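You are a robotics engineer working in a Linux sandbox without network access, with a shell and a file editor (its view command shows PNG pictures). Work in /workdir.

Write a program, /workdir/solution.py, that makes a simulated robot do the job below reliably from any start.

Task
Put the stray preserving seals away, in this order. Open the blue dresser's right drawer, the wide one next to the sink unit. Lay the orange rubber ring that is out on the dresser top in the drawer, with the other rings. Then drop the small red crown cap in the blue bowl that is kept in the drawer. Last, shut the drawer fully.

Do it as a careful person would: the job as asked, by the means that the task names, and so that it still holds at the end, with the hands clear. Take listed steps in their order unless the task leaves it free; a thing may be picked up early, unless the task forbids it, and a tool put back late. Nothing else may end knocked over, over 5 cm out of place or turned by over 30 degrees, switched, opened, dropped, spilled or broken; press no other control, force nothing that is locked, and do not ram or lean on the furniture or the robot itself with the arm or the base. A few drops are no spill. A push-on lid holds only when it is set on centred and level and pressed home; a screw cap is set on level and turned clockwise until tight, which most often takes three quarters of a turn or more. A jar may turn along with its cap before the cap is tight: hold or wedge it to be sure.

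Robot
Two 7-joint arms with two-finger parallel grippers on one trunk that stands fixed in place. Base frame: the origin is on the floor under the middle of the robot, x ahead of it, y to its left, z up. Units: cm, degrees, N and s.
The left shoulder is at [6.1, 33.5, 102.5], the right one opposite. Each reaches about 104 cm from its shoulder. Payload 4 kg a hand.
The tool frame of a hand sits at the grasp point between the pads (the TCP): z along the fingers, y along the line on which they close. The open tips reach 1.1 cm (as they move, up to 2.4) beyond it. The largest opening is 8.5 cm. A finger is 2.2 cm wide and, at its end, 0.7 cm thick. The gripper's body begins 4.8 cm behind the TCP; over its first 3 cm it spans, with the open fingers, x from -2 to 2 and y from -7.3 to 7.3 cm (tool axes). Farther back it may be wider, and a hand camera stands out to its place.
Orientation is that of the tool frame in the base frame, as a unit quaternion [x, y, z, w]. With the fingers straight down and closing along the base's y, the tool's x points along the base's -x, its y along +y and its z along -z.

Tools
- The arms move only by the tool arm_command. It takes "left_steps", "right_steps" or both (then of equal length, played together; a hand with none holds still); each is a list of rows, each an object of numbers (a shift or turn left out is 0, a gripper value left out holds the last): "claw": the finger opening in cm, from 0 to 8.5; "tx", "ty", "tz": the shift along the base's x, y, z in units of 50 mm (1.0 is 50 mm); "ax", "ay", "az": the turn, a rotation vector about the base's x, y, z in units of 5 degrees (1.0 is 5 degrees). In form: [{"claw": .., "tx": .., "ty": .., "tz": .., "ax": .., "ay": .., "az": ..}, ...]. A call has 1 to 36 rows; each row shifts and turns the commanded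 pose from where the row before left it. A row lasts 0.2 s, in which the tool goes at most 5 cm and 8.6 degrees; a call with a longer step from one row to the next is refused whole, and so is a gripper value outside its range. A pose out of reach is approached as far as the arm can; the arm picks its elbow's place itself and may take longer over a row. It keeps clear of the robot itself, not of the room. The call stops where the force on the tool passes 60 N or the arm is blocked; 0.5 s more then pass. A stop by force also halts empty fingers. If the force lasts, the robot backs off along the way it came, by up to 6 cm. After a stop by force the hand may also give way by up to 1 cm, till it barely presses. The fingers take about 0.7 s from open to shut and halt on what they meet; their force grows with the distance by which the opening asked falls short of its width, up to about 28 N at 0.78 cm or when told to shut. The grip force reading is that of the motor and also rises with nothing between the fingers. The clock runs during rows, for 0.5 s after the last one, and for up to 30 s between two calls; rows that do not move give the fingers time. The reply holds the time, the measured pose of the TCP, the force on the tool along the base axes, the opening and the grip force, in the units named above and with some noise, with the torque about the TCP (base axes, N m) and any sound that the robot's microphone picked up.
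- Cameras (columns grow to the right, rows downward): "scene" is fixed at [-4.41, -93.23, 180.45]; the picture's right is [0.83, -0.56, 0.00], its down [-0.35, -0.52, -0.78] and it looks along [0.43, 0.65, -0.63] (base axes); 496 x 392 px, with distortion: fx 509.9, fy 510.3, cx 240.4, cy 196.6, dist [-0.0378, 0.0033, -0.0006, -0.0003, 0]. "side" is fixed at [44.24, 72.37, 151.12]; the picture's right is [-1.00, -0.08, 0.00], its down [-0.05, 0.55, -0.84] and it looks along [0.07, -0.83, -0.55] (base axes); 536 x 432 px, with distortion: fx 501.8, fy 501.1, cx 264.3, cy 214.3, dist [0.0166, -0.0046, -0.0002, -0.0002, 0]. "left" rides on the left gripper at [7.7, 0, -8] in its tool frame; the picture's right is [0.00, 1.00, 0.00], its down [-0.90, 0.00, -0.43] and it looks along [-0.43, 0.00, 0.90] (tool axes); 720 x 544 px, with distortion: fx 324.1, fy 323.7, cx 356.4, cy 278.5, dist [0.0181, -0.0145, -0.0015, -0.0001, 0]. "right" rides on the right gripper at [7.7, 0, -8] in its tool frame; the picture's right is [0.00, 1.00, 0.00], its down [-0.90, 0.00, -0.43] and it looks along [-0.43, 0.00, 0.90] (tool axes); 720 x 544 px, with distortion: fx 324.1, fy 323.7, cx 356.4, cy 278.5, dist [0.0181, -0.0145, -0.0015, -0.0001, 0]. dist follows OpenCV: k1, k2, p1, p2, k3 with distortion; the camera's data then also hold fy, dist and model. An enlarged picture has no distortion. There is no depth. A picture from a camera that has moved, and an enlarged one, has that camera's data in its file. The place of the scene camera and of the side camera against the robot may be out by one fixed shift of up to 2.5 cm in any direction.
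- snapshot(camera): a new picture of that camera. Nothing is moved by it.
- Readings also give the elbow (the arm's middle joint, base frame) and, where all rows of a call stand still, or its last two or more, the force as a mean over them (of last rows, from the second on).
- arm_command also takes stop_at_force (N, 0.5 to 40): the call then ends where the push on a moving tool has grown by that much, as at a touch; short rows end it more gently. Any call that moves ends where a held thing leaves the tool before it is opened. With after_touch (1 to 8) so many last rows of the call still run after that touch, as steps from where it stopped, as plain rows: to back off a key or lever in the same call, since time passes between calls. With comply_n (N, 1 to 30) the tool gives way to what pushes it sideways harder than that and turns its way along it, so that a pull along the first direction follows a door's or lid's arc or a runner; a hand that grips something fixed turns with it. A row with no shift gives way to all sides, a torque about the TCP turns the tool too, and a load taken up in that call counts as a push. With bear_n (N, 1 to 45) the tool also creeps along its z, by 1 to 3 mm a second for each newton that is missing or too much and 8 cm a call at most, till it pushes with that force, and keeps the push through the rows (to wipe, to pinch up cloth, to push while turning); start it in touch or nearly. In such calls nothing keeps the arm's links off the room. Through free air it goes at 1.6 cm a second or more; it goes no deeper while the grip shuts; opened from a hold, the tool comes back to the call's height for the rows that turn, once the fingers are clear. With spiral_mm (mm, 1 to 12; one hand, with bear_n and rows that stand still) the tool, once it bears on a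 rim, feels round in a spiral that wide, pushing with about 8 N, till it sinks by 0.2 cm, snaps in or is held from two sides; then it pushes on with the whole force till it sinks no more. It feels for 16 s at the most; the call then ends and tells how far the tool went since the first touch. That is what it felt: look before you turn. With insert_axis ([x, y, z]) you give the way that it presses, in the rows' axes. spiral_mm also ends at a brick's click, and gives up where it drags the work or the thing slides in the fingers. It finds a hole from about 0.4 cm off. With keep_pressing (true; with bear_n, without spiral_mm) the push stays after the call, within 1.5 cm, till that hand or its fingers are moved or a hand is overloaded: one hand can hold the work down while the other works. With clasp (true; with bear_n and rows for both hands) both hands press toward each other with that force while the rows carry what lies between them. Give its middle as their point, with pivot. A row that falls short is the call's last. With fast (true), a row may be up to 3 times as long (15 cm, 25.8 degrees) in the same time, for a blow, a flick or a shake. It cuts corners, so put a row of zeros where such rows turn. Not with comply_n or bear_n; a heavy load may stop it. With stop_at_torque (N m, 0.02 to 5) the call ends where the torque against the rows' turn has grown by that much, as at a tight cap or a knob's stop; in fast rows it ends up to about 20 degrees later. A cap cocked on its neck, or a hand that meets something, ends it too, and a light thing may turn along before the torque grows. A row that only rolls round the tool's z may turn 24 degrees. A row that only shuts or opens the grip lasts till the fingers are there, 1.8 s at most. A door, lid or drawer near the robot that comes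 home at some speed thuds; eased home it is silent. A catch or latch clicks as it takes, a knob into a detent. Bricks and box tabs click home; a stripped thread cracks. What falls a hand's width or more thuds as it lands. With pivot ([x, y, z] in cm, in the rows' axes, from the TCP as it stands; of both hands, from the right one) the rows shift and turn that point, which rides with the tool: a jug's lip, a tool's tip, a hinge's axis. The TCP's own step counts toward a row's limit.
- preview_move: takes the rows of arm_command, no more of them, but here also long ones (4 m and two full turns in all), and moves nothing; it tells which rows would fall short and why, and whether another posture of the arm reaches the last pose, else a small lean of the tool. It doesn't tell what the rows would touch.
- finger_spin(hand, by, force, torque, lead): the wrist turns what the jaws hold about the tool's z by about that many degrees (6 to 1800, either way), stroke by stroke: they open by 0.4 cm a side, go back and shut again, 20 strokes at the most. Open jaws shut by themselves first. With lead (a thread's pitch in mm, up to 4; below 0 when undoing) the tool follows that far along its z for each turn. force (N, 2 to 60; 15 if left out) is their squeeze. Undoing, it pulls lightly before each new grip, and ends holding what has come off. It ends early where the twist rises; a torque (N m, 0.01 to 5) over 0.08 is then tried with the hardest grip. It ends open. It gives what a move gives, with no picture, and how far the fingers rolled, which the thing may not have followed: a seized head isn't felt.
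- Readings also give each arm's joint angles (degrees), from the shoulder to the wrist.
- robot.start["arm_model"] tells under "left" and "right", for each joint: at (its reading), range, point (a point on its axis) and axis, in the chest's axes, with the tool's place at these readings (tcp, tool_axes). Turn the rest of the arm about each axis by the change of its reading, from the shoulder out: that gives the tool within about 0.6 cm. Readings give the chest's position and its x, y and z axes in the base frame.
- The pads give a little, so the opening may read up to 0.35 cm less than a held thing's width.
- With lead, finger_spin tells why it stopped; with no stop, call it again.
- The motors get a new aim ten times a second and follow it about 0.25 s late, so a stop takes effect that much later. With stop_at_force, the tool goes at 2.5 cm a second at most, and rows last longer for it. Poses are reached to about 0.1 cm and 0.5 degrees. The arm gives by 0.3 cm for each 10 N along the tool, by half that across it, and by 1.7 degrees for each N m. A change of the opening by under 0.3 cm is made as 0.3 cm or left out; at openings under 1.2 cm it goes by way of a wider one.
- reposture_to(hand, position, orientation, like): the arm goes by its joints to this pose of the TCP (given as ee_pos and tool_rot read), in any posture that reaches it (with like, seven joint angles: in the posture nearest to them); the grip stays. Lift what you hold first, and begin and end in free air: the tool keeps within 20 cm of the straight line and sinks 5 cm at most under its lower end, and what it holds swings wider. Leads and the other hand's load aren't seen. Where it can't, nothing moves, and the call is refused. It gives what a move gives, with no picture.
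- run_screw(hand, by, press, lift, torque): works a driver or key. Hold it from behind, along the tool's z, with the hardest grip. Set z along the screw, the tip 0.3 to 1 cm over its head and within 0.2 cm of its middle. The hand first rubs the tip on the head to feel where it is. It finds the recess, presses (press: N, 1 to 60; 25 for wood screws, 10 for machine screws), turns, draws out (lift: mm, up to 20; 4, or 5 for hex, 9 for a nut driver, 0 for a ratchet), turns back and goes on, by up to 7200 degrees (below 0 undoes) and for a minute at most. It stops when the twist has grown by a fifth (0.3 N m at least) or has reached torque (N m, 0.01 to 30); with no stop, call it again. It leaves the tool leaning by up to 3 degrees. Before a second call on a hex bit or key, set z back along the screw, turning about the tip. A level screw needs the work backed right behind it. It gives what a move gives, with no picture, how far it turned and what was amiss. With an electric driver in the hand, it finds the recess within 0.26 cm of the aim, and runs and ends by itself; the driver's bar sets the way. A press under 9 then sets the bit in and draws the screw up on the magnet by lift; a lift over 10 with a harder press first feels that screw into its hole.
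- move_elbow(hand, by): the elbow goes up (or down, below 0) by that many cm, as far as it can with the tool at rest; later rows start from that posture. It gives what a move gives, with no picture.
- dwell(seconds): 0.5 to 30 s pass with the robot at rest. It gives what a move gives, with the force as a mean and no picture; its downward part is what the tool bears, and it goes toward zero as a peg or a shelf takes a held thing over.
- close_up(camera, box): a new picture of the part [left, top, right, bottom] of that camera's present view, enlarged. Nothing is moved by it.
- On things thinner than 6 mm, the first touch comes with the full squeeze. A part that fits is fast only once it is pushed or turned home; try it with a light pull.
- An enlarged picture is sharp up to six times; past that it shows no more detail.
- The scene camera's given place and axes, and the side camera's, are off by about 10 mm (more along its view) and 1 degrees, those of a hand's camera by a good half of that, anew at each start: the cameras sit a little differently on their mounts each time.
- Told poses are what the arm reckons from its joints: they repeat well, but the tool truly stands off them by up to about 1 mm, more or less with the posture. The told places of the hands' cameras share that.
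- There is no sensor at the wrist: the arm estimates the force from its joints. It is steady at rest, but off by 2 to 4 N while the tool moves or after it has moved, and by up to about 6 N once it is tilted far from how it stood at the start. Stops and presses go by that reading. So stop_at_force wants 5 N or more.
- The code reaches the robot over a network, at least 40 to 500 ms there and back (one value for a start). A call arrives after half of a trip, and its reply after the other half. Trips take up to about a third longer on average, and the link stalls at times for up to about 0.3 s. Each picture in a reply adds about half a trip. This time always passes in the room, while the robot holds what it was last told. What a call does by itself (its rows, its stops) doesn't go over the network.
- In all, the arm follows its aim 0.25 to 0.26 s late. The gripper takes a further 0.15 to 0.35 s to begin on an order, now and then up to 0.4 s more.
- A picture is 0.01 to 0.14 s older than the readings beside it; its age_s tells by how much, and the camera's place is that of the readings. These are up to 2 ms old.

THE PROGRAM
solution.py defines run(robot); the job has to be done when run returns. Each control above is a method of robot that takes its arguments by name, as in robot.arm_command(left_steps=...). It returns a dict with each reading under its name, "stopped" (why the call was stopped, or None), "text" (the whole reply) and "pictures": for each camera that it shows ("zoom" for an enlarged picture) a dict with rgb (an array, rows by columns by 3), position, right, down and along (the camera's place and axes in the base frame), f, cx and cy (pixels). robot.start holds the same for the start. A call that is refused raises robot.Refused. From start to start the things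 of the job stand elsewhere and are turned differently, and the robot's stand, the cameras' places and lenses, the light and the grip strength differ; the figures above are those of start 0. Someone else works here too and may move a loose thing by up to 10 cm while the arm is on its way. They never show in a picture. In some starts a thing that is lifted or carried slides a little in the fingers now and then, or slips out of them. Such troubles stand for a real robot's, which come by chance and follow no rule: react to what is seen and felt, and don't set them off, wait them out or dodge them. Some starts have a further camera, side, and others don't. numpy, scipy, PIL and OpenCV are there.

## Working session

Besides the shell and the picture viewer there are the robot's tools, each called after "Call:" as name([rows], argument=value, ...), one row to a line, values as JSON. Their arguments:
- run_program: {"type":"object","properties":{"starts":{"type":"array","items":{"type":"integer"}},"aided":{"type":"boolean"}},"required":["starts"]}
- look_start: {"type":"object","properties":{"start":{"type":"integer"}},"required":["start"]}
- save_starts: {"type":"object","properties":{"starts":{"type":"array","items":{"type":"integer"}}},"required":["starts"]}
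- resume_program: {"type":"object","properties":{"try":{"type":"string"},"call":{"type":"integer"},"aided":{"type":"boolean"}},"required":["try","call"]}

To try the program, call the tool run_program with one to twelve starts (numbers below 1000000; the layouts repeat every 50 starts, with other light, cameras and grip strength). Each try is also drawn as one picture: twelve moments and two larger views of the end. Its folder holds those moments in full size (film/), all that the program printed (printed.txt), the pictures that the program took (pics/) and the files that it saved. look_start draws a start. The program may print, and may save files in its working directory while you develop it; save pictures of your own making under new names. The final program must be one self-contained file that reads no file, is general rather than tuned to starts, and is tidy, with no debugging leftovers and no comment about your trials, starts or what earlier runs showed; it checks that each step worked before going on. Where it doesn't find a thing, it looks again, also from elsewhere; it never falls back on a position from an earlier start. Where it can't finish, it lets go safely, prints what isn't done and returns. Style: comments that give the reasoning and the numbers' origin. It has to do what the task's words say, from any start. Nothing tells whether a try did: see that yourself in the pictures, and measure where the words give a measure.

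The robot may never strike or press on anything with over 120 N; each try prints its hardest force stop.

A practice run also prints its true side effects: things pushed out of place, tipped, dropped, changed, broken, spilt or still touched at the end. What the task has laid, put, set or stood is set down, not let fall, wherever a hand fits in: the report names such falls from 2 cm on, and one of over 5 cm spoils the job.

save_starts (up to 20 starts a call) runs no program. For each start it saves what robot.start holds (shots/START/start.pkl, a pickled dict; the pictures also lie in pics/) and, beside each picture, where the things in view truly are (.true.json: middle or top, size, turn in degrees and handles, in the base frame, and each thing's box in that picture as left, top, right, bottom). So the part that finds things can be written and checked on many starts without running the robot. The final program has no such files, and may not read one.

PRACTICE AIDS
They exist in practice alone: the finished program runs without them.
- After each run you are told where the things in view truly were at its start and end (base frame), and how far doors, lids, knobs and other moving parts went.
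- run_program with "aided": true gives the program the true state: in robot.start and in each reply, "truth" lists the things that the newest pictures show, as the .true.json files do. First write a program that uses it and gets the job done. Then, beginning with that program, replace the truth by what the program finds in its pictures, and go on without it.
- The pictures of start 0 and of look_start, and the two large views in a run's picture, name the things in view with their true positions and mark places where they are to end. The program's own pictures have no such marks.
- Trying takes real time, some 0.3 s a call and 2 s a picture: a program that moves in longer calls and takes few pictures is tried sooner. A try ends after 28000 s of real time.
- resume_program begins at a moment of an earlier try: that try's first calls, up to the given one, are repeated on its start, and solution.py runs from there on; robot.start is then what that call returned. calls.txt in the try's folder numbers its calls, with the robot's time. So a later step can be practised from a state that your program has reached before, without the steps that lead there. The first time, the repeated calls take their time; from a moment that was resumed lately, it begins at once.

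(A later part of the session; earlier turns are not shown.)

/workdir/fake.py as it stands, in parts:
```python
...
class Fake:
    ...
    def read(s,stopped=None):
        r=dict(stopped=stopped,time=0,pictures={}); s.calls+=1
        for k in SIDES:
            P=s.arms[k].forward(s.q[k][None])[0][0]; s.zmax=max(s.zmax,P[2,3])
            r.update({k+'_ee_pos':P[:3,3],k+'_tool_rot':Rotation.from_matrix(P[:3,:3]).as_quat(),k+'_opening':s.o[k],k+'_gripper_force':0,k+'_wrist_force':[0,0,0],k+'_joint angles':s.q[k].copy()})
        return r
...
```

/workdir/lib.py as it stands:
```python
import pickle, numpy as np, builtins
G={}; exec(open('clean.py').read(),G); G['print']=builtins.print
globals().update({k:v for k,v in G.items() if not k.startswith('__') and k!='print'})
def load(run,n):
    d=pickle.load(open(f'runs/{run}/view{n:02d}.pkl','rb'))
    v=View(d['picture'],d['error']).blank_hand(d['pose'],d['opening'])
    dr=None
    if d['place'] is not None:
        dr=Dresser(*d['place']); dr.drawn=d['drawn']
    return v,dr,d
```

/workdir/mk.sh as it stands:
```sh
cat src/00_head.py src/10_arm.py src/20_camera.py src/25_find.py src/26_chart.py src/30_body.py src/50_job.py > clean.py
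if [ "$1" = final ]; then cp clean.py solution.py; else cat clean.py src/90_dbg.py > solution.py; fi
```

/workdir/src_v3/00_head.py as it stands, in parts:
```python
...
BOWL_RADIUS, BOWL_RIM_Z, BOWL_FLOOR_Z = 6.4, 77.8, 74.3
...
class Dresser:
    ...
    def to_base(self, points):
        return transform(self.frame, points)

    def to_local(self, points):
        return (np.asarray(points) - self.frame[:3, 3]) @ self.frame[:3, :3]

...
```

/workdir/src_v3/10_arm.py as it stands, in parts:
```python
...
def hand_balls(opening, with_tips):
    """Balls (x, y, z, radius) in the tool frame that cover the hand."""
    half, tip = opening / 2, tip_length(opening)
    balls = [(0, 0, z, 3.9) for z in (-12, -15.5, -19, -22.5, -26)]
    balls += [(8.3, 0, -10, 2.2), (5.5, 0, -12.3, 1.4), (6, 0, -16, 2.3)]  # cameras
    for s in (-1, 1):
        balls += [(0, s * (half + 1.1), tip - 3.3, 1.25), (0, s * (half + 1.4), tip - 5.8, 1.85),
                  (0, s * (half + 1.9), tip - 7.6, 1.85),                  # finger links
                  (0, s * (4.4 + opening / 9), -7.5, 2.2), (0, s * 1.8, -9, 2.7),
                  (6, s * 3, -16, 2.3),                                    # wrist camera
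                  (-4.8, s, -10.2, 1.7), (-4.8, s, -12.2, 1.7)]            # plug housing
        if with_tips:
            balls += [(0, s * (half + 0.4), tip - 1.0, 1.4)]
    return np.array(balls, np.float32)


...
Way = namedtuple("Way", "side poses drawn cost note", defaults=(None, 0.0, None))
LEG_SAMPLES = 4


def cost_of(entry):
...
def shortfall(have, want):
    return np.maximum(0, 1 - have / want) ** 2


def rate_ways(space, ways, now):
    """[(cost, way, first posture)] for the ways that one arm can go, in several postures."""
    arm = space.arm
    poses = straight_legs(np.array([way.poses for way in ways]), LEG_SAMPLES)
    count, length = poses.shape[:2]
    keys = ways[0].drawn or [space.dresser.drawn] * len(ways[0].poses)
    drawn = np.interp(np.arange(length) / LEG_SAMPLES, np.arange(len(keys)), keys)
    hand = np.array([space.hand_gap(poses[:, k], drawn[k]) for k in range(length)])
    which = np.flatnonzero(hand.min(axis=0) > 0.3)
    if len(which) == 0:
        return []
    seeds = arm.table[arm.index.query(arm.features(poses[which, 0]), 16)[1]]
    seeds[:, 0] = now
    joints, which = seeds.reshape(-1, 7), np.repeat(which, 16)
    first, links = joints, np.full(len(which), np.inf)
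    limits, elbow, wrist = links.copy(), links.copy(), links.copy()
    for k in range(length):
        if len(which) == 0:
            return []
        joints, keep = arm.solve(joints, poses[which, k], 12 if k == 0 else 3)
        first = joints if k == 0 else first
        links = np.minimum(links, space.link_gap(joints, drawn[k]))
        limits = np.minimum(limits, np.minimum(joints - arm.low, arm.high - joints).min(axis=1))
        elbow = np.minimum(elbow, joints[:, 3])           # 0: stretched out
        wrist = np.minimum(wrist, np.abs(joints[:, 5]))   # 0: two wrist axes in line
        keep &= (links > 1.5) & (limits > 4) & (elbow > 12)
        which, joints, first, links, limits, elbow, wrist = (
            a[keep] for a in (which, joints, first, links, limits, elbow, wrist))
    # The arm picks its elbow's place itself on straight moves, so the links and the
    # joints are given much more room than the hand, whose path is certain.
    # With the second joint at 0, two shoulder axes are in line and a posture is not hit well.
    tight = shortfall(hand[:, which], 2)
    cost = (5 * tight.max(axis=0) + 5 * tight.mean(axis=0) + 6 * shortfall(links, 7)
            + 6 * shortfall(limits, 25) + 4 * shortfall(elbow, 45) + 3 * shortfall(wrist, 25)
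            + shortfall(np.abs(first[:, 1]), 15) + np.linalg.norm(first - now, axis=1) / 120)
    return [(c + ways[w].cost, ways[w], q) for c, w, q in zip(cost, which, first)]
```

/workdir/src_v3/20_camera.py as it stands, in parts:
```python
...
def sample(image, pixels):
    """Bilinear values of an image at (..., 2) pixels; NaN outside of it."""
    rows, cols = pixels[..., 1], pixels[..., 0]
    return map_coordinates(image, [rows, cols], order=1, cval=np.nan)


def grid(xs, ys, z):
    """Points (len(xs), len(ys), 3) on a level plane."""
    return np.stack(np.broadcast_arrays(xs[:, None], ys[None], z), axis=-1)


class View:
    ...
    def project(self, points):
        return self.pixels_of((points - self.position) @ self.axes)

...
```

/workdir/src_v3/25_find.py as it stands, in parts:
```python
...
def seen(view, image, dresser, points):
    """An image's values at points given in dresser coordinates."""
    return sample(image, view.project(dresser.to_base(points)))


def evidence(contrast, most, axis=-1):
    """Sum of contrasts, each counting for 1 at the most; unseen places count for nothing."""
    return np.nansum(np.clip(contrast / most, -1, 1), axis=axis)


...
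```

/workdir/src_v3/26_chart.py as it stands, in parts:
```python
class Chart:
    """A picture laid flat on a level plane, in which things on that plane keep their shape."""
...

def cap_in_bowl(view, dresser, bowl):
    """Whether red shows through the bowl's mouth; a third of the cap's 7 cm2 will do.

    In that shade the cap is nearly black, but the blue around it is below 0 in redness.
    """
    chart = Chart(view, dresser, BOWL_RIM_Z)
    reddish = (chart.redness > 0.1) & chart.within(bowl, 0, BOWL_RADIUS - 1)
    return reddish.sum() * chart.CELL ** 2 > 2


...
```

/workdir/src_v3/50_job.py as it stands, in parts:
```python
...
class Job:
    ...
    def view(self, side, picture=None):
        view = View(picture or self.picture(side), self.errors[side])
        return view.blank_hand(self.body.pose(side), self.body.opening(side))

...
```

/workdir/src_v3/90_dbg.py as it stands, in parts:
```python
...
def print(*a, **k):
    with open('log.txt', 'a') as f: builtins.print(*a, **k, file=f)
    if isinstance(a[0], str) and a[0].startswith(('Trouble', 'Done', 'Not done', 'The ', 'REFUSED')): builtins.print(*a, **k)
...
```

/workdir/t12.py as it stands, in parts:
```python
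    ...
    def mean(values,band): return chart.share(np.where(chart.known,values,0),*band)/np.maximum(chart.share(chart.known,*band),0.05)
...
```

View /workdir/v/m1.png

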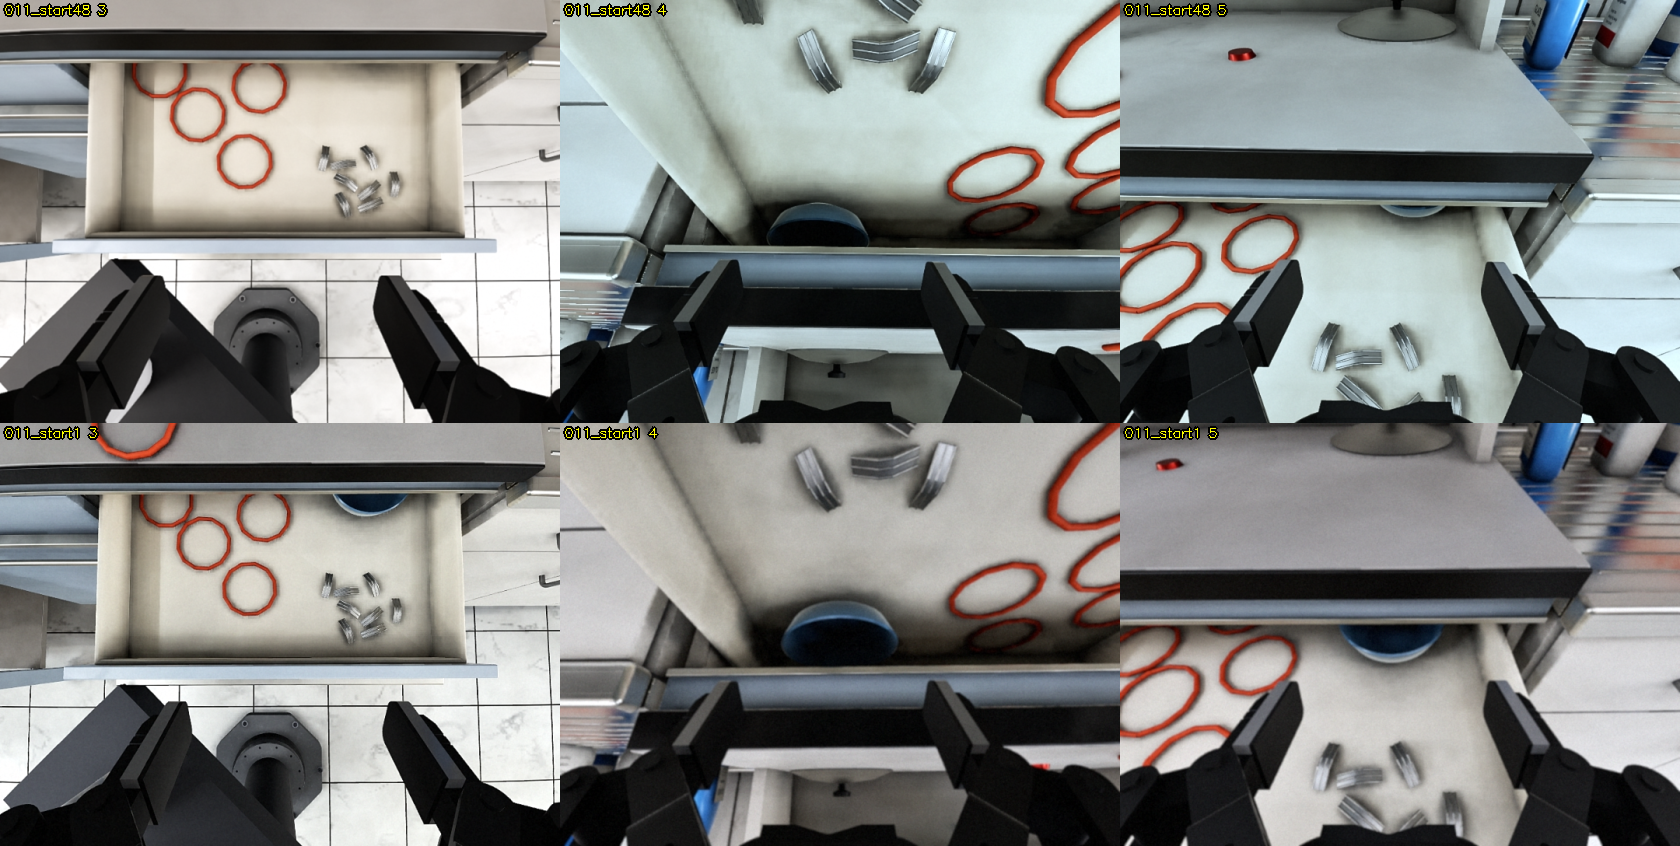

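```bash
cd /workdir && export OMP_NUM_THREADS=1 OPENBLAS_NUM_THREADS=1 && sh mk.sh && timeout 550 python t12.py | cut -c1-150; cat t22.py
```

```text
011_start48 3 (10.9, -16.1) False ([-40.0, -30.0], 2.48, 0.0)
011_start48 4 (10.9, -16.1) False ([11.0, -16.2], 0.77, 0.79)
011_start48 5 (10.9, -16.1) False ([-40.0, -30.0], 0.0, -0.0)
011_start1 3 (6.7, -13.6) [6.1, -13.5] ([6.5, -13.4], 1.3, 0.97)
011_start1 4 (6.7, -13.6) [5.2, -13.5] ([6.8, -12.9], 0.53, 0.67)
011_start1 5 (6.7, -13.6) [6.3, -13.7] ([6.9, -13.7], 1.02, 1.0)
011_start41 3 (-0.9, -13.7) [-1.4, -13.6] ([-1.2, -13.5], 0.34, 0.87)
011_start41 4 (-0.9, -13.7) [-1.1, -13.7] ([-1.0, -12.9], 0.06, 0.6)
011_start41 5 (-0.9, -13.7) [-1.3, -13.7] ([-1.2, -13.5], 0.31, 0.79)
start13 ([-1.4, -17.5], ([-0.9, -17.3], 0.45, 0.91)) ([-1.2, -17.4], ([-9.0, -13.1], 0.45, 0.84)) | [0.0, 0.0, 0.0, 0.0] [5.2, 5.0, 4.9, 4.7]
start16 ([2.8, -17.0], ([3.5, -16.7], 0.81, 0.98)) ([2.6, -16.9], ([-7.2, -16.4], 0.56, 0.9)) | [0.0, 0.0, 0.0, 0.0] [5.1, 4.7, 4.3, 3.6]
start23 ([-3.7, -16.1], ([-3.6, -16.8], 0.44, 0.61)) ([-3.7, -16.1], ([-12.1, -13.8], 0.38, 0.83)) | [0.0, 0.0, 0.0, 0.0] [5.0, 5.0, 4.7, 4.6]
start26 ([0.8, -15.0], ([9.2, -15.8], 0.27, 0.95)) ([0.9, -15.1], ([9.5, -15.5], 0.45, 0.88)) | [0.0, 0.0, 0.0, 0.0] [5.0, 4.8, 4.7, 4.4]
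start3 ([1.4, -14.9], ([1.8, -14.4], 0.4, 0.79)) ([1.3, -15.2], ([-7.5, -14.9], 0.5, 0.82)) | [0.0, 0.0, 0.0, 0.0] [4.9, 4.5, 4.0, 3.0]
start41 ([-0.5, -13.6], ([-0.3, -13.5], 0.4, 0.89)) ([-0.7, -13.6], ([-9.4, -14.0], 0.32, 0.78)) | [0.0, 0.0, 0.0, 0.0] [4.9, 4.7, 4.5, 4.4]
start42 ([1.6, -17.6], ([2.3, -17.6], 0.53, 0.95)) ([1.8, -17.8], ([-1.9, -19.4], 0.42, 0.64)) | [0.1, 0.0, 0.0, 0.0] [6.3, 4.6, 4.3, 3.8]
from t14 import *
def f(dd):
    run=os.path.basename(dd); out=[]; k=0
    for l in open(dd+'/log.txt'):
        m=re.match(r'BOWL (\[.*\]|None) view (\d+)',l)
        if not m: continue
        c=eval(m.group(1)); n=int(m.group(2)); k+=1
        if c is None: out.append((run,n,k,None)); continue
        v,d,_=load(run,n); ch=Chart(v,d,BOWL_RIM_Z); c=np.array(c)
        b=sample(v.blue,v.project(d.to_base(ch.points)))
        i=ch.within(c,BOWL_RADIUS-1.2,BOWL_RADIUS); o=ch.within(c,BOWL_RADIUS,BOWL_RADIUS+1.2)&ch.known
        s=ch.known[i].mean(); i&=ch.known
        out.append((run,n,k,[c[0],s,ch.blue[i].mean()-ch.blue[o].mean(),*np.percentile(b[i],[25,50]),np.percentile(b[o],75),np.median(ch.light[i]),np.median(ch.light[o])]))
    return out
if __name__=='__main__':
    with Pool(2) as p: R=sum(p.map(f,sorted(glob.glob('runs/01[3-6]_*')+glob.glob('runs/02*'))),[])
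    print('none:',[r[:3] for r in R if r[3] is None]); print('x sight score b25 b50 out75 Lin Lout')
    for first in (True,False):
        S=[r for r in R if r[3] is not None and (r[2]==1)==first]; print(len(S)); print(np.percentile([r[3] for r in S],[0,10,50,100],axis=0).round(2))
        for r in sorted(S,key=lambda r:r[3][2])[:5]: print(r[:3],np.round(r[3],2))Traceback (most recent call last):
  File "/workdir/t12.py", line 28, in <module>
    v,dr,d=load(run,n); c=Chart(v,dr,BOWL_RIM_Z); r=seen(v,v.red,dr,c.points)[c.known&c.within(b0,0,BOWL_RADIUS-1)]
                          ~~~~~^^^^^^^^^^^^^^^^^
  File "<string>", line 713, in __init__
AttributeError: 'NoneType' object has no attribute 'to_base'
```

```bash
cd /workdir && cat > t24.py <<'EOF'
from lib import *
import cv2
ims=[]
for run,tr in (('011_start48',(10.9,-16.1)),('011_start1',(6.7,-13.6)),('011_start41',(-0.9,-13.7))):
    v,dr,d=load(run,4); print(dr.drawn, dr.to_local(v.position).round(1))
    c=Chart(v,dr,BOWL_RIM_Z)
    i0=int((tr[0]-11+40)/c.CELL); j0=int((tr[1]-10+30)/c.CELL); sl=np.s_[i0:i0+130,j0:j0+135]
    b=np.where(c.known,sample(v.blue,v.project(dr.to_base(c.points))),np.nan)
    row=[]
    for im,lo,hi in ((c.light,2.5,5.3),(b,-0.2,0.9)):
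        g=np.clip((np.nan_to_num(im[sl],nan=lo)-lo)/(hi-lo),0,1)*255
        g=cv2.cvtColor(cv2.resize(g.astype(np.uint8),None,fx=4,fy=4,interpolation=cv2.INTER_NEAREST),cv2.COLOR_GRAY2BGR)
        for a in np.radians(np.arange(0,360,15)):
            cv2.circle(g,(int(4*(10+6.4*np.sin(a))/c.CELL)+2,int(4*(11+6.4*np.cos(a))/c.CELL)+2),1,(0,0,255),-1)
        row.append(g[::-1,::-1])
    ims.append(np.vstack(row))
    xs=np.arange(-9,-3,0.15); P=np.c_[tr[0]+xs,np.full(len(xs),tr[1]),np.full(len(xs),BOWL_RIM_Z)]
    print(np.round(seen(v,v.light,dr,P),1).tolist()); print(np.round(seen(v,v.blue,dr,P),1).tolist())
cv2.imwrite('v/m1.png',np.hstack(ims))
EOF
python t24.py
```

```text
23.349999999999937 [-18.8 -13.8  90.8]
[4.099999904632568, 4.099999904632568, 4.099999904632568, 4.199999809265137, 4.199999809265137, 4.199999809265137, 4.199999809265137, 4.199999809265137, 4.199999809265137, 4.199999809265137, 4.199999809265137, 4.300000190734863, 4.300000190734863, 4.300000190734863, 4.300000190734863, 4.300000190734863, 4.199999809265137, 4.099999904632568, 4.0, 3.799999952316284, 3.5, 3.0999999046325684, 2.799999952316284, 2.799999952316284, 2.700000047683716, 2.700000047683716, 2.5999999046325684, 2.5999999046325684, 2.5999999046325684, 2.5999999046325684, 2.5999999046325684, 2.700000047683716, 2.700000047683716, 2.700000047683716, 2.700000047683716, 2.700000047683716, 2.5999999046325684, 2.5999999046325684, 2.700000047683716, 2.5999999046325684]
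[0.20000000298023224, 0.20000000298023224, 0.30000001192092896, 0.30000001192092896, 0.30000001192092896, 0.30000001192092896, 0.4000000059604645, 0.4000000059604645, 0.4000000059604645, 0.4000000059604645, 0.4000000059604645, 0.4000000059604645, 0.4000000059604645, 0.5, 0.5, 0.5, 0.5, 0.6000000238418579, 0.6000000238418579, 0.6000000238418579, 0.6000000238418579, 0.5, 0.30000001192092896, 0.10000000149011612, 0.10000000149011612, 0.0, 0.0, 0.0, 0.0, 0.0, 0.10000000149011612, 0.10000000149011612, 0.10000000149011612, 0.0, -0.0, 0.0, 0.0, 0.0, -0.0, -0.10000000149011612]
23.649999999999938 [-18.7 -13.8  90.8]
[4.199999809265137, 4.400000095367432, 4.5, 4.400000095367432, 4.400000095367432, 4.400000095367432, 4.400000095367432, 4.400000095367432, 4.400000095367432, 4.400000095367432, 4.400000095367432, 4.400000095367432, 4.5, 4.599999904632568, 4.699999809265137, 4.800000190734863, 4.699999809265137, 4.300000190734863, 3.700000047683716, 3.200000047683716, 3.200000047683716, 3.0999999046325684, 3.0999999046325684, 3.0, 3.0, 2.9000000953674316, 2.9000000953674316, 2.9000000953674316, 2.9000000953674316, 2.799999952316284, 2.799999952316284, 2.700000047683716, 2.799999952316284, 2.799999952316284, 2.700000047683716, 2.700000047683716, 2.700000047683716, 2.700000047683716, 2.700000047683716, 2.700000047683716]
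[0.10000000149011612, 0.10000000149011612, 0.20000000298023224, 0.20000000298023224, 0.30000001192092896, 0.30000001192092896, 0.30000001192092896, 0.4000000059604645, 0.4000000059604645, 0.5, 0.5, 0.5, 0.5, 0.5, 0.5, 0.5, 0.5, 0.6000000238418579, 0.800000011920929, 0.800000011920929, 0.800000011920929, 0.800000011920929, 0.699999988079071, 0.699999988079071, 0.6000000238418579, 0.5, 0.4000000059604645, 0.4000000059604645, 0.30000001192092896, 0.30000001192092896, 0.20000000298023224, 0.10000000149011612, 0.10000000149011612, 0.10000000149011612, 0.10000000149011612, 0.10000000149011612, 0.10000000149011612, 0.0, 0.10000000149011612, 0.10000000149011612]
27.049999999999926 [-17.1 -14.   89.6]
[5.0, 5.0, 4.900000095367432, 4.900000095367432, 4.800000190734863, 4.800000190734863, 4.699999809265137, 4.699999809265137, 4.5, 4.300000190734863, 4.599999904632568, 5.099999904632568, 5.0, 4.900000095367432, 4.699999809265137, 4.699999809265137, 4.699999809265137, 4.699999809265137, 4.099999904632568, 3.799999952316284, 3.9000000953674316, 3.9000000953674316, 4.0, 4.0, 4.099999904632568, 4.099999904632568, 4.099999904632568, 4.199999809265137, 4.199999809265137, 4.199999809265137, 4.300000190734863, 4.300000190734863, 4.300000190734863, 4.300000190734863, 4.300000190734863, 4.300000190734863, 4.300000190734863, 4.300000190734863, 4.300000190734863, 4.300000190734863]
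[-0.0, -0.0, -0.0, -0.0, -0.10000000149011612, -0.0, -0.10000000149011612, -0.0, -0.0, -0.10000000149011612, -0.0, 0.0, 0.10000000149011612, 0.10000000149011612, 0.20000000298023224, 0.30000001192092896, 0.6000000238418579, 0.6000000238418579, 0.800000011920929, 0.8999999761581421, 0.800000011920929, 0.800000011920929, 0.800000011920929, 0.800000011920929, 0.800000011920929, 0.800000011920929, 0.800000011920929, 0.800000011920929, 0.800000011920929, 0.800000011920929, 0.800000011920929, 0.800000011920929, 0.800000011920929, 0.699999988079071, 0.800000011920929, 0.800000011920929, 0.800000011920929, 0.800000011920929, 0.800000011920929, 0.800000011920929]
```

View /workdir/v/m1.png

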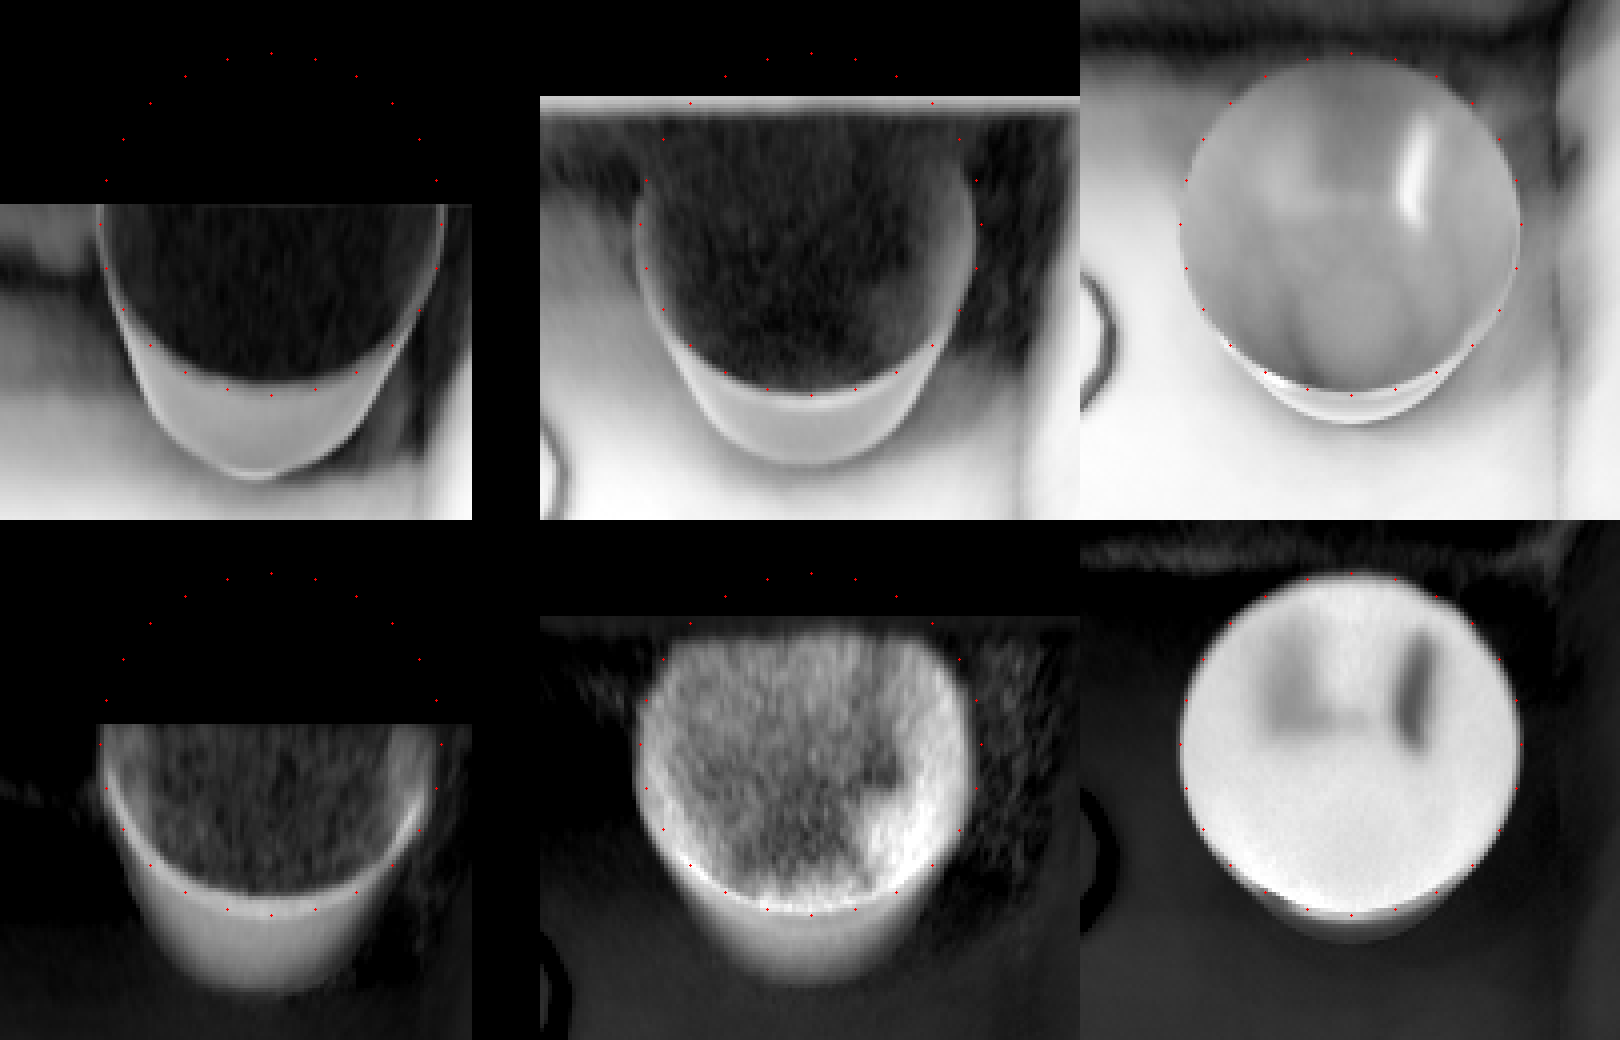

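```bash
cd /workdir && python - <<'EOF'
import re
def sub(path, old, new, count=1):
    s=open(path).read(); assert s.count(old)>=1, (path, old); assert count!=1 or s.count(old)==1, ('many', old)
    open(path,'w').write(s.replace(old,new))

# arm: slimmer wrist ball, links may come near at a steep price
sub('src/10_arm.py', "    balls = [(0, 0, z, 3.9) for z in (-12, -15.5, -19, -22.5, -26)]\n",
    "    balls = [(0, 0, z, 3.9) for z in (-12, -15.5, -19)] + [(0, 0, z, 3.5) for z in (-22, -25, -28)]\n")
sub('src/10_arm.py', "hand.min(axis=0) > 0.3", "hand.min(axis=0) > LEAST_GAP")
sub('src/10_arm.py', "keep &= (links > 1.5) &", "keep &= (links > LEAST_GAP) &")
sub('src/10_arm.py', "LEG_SAMPLES = 4\n", "LEG_SAMPLES = 4\nLEAST_GAP = 0.1\n")
sub('src/10_arm.py', """    cost = (5 * tight.max(axis=0) + 5 * tight.mean(axis=0) + 6 * shortfall(links, 7)
""", """    cost = (5 * tight.max(axis=0) + 5 * tight.mean(axis=0) + 20 * shortfall(hand[:, which].min(axis=0), 0.5)
            + 6 * shortfall(links, 7) + 30 * shortfall(links, 2)
""")

sub('src/26_chart.py', '''def cap_in_bowl(''', '''def find_shaded_bowl(view, dresser):
    """The same for a bowl far under the top, seen from low down; or None.

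    Its near rim is then a step of 1 or more from the lit blue wall to the dark inside.
    """
    angles = np.radians(np.arange(-60, 61, 5))
    arc = np.c_[-np.cos(angles), np.sin(angles), np.zeros(len(angles))]
    centres = grid(np.arange(3, 18, 0.1), np.arange(-19, 19, 0.1), BOWL_RIM_Z).reshape(-1, 3)
    wall, inside = (centres[:, None] + (BOWL_RADIUS + more) * arc for more in (0.15, -0.45))
    step = seen(view, view.light, dresser, wall) - seen(view, view.light, dresser, inside)
    score = evidence(step * (seen(view, view.blue, dresser, wall) > 0.1), 1.5)
    return np.r_[centres[score.argmax(), :2], BOWL_FLOOR_Z] if score.max() > 6 else None


def cap_in_bowl(''')
EOF
sh mk.sh; cat > t25.py <<'EOF'
from lib import *
import time
for run,tr in (('011_start48',(11.3,-16.1)),('011_start1',(6.7,-13.6)),('011_start41',(-0.9,-13.7))):
    v,dr,d=load(run,4); t=time.time(); print(tr, find_shaded_bowl(v,dr), time.time()-t)
EOF
python t25.py
```

```text
(11.3, -16.1) [ 11.1 -16.2  74.3] 0.49157094955444336
(6.7, -13.6) [  6.6 -13.4  74.3] 0.3752479553222656
(-0.9, -13.7) None 0.3624870777130127
```

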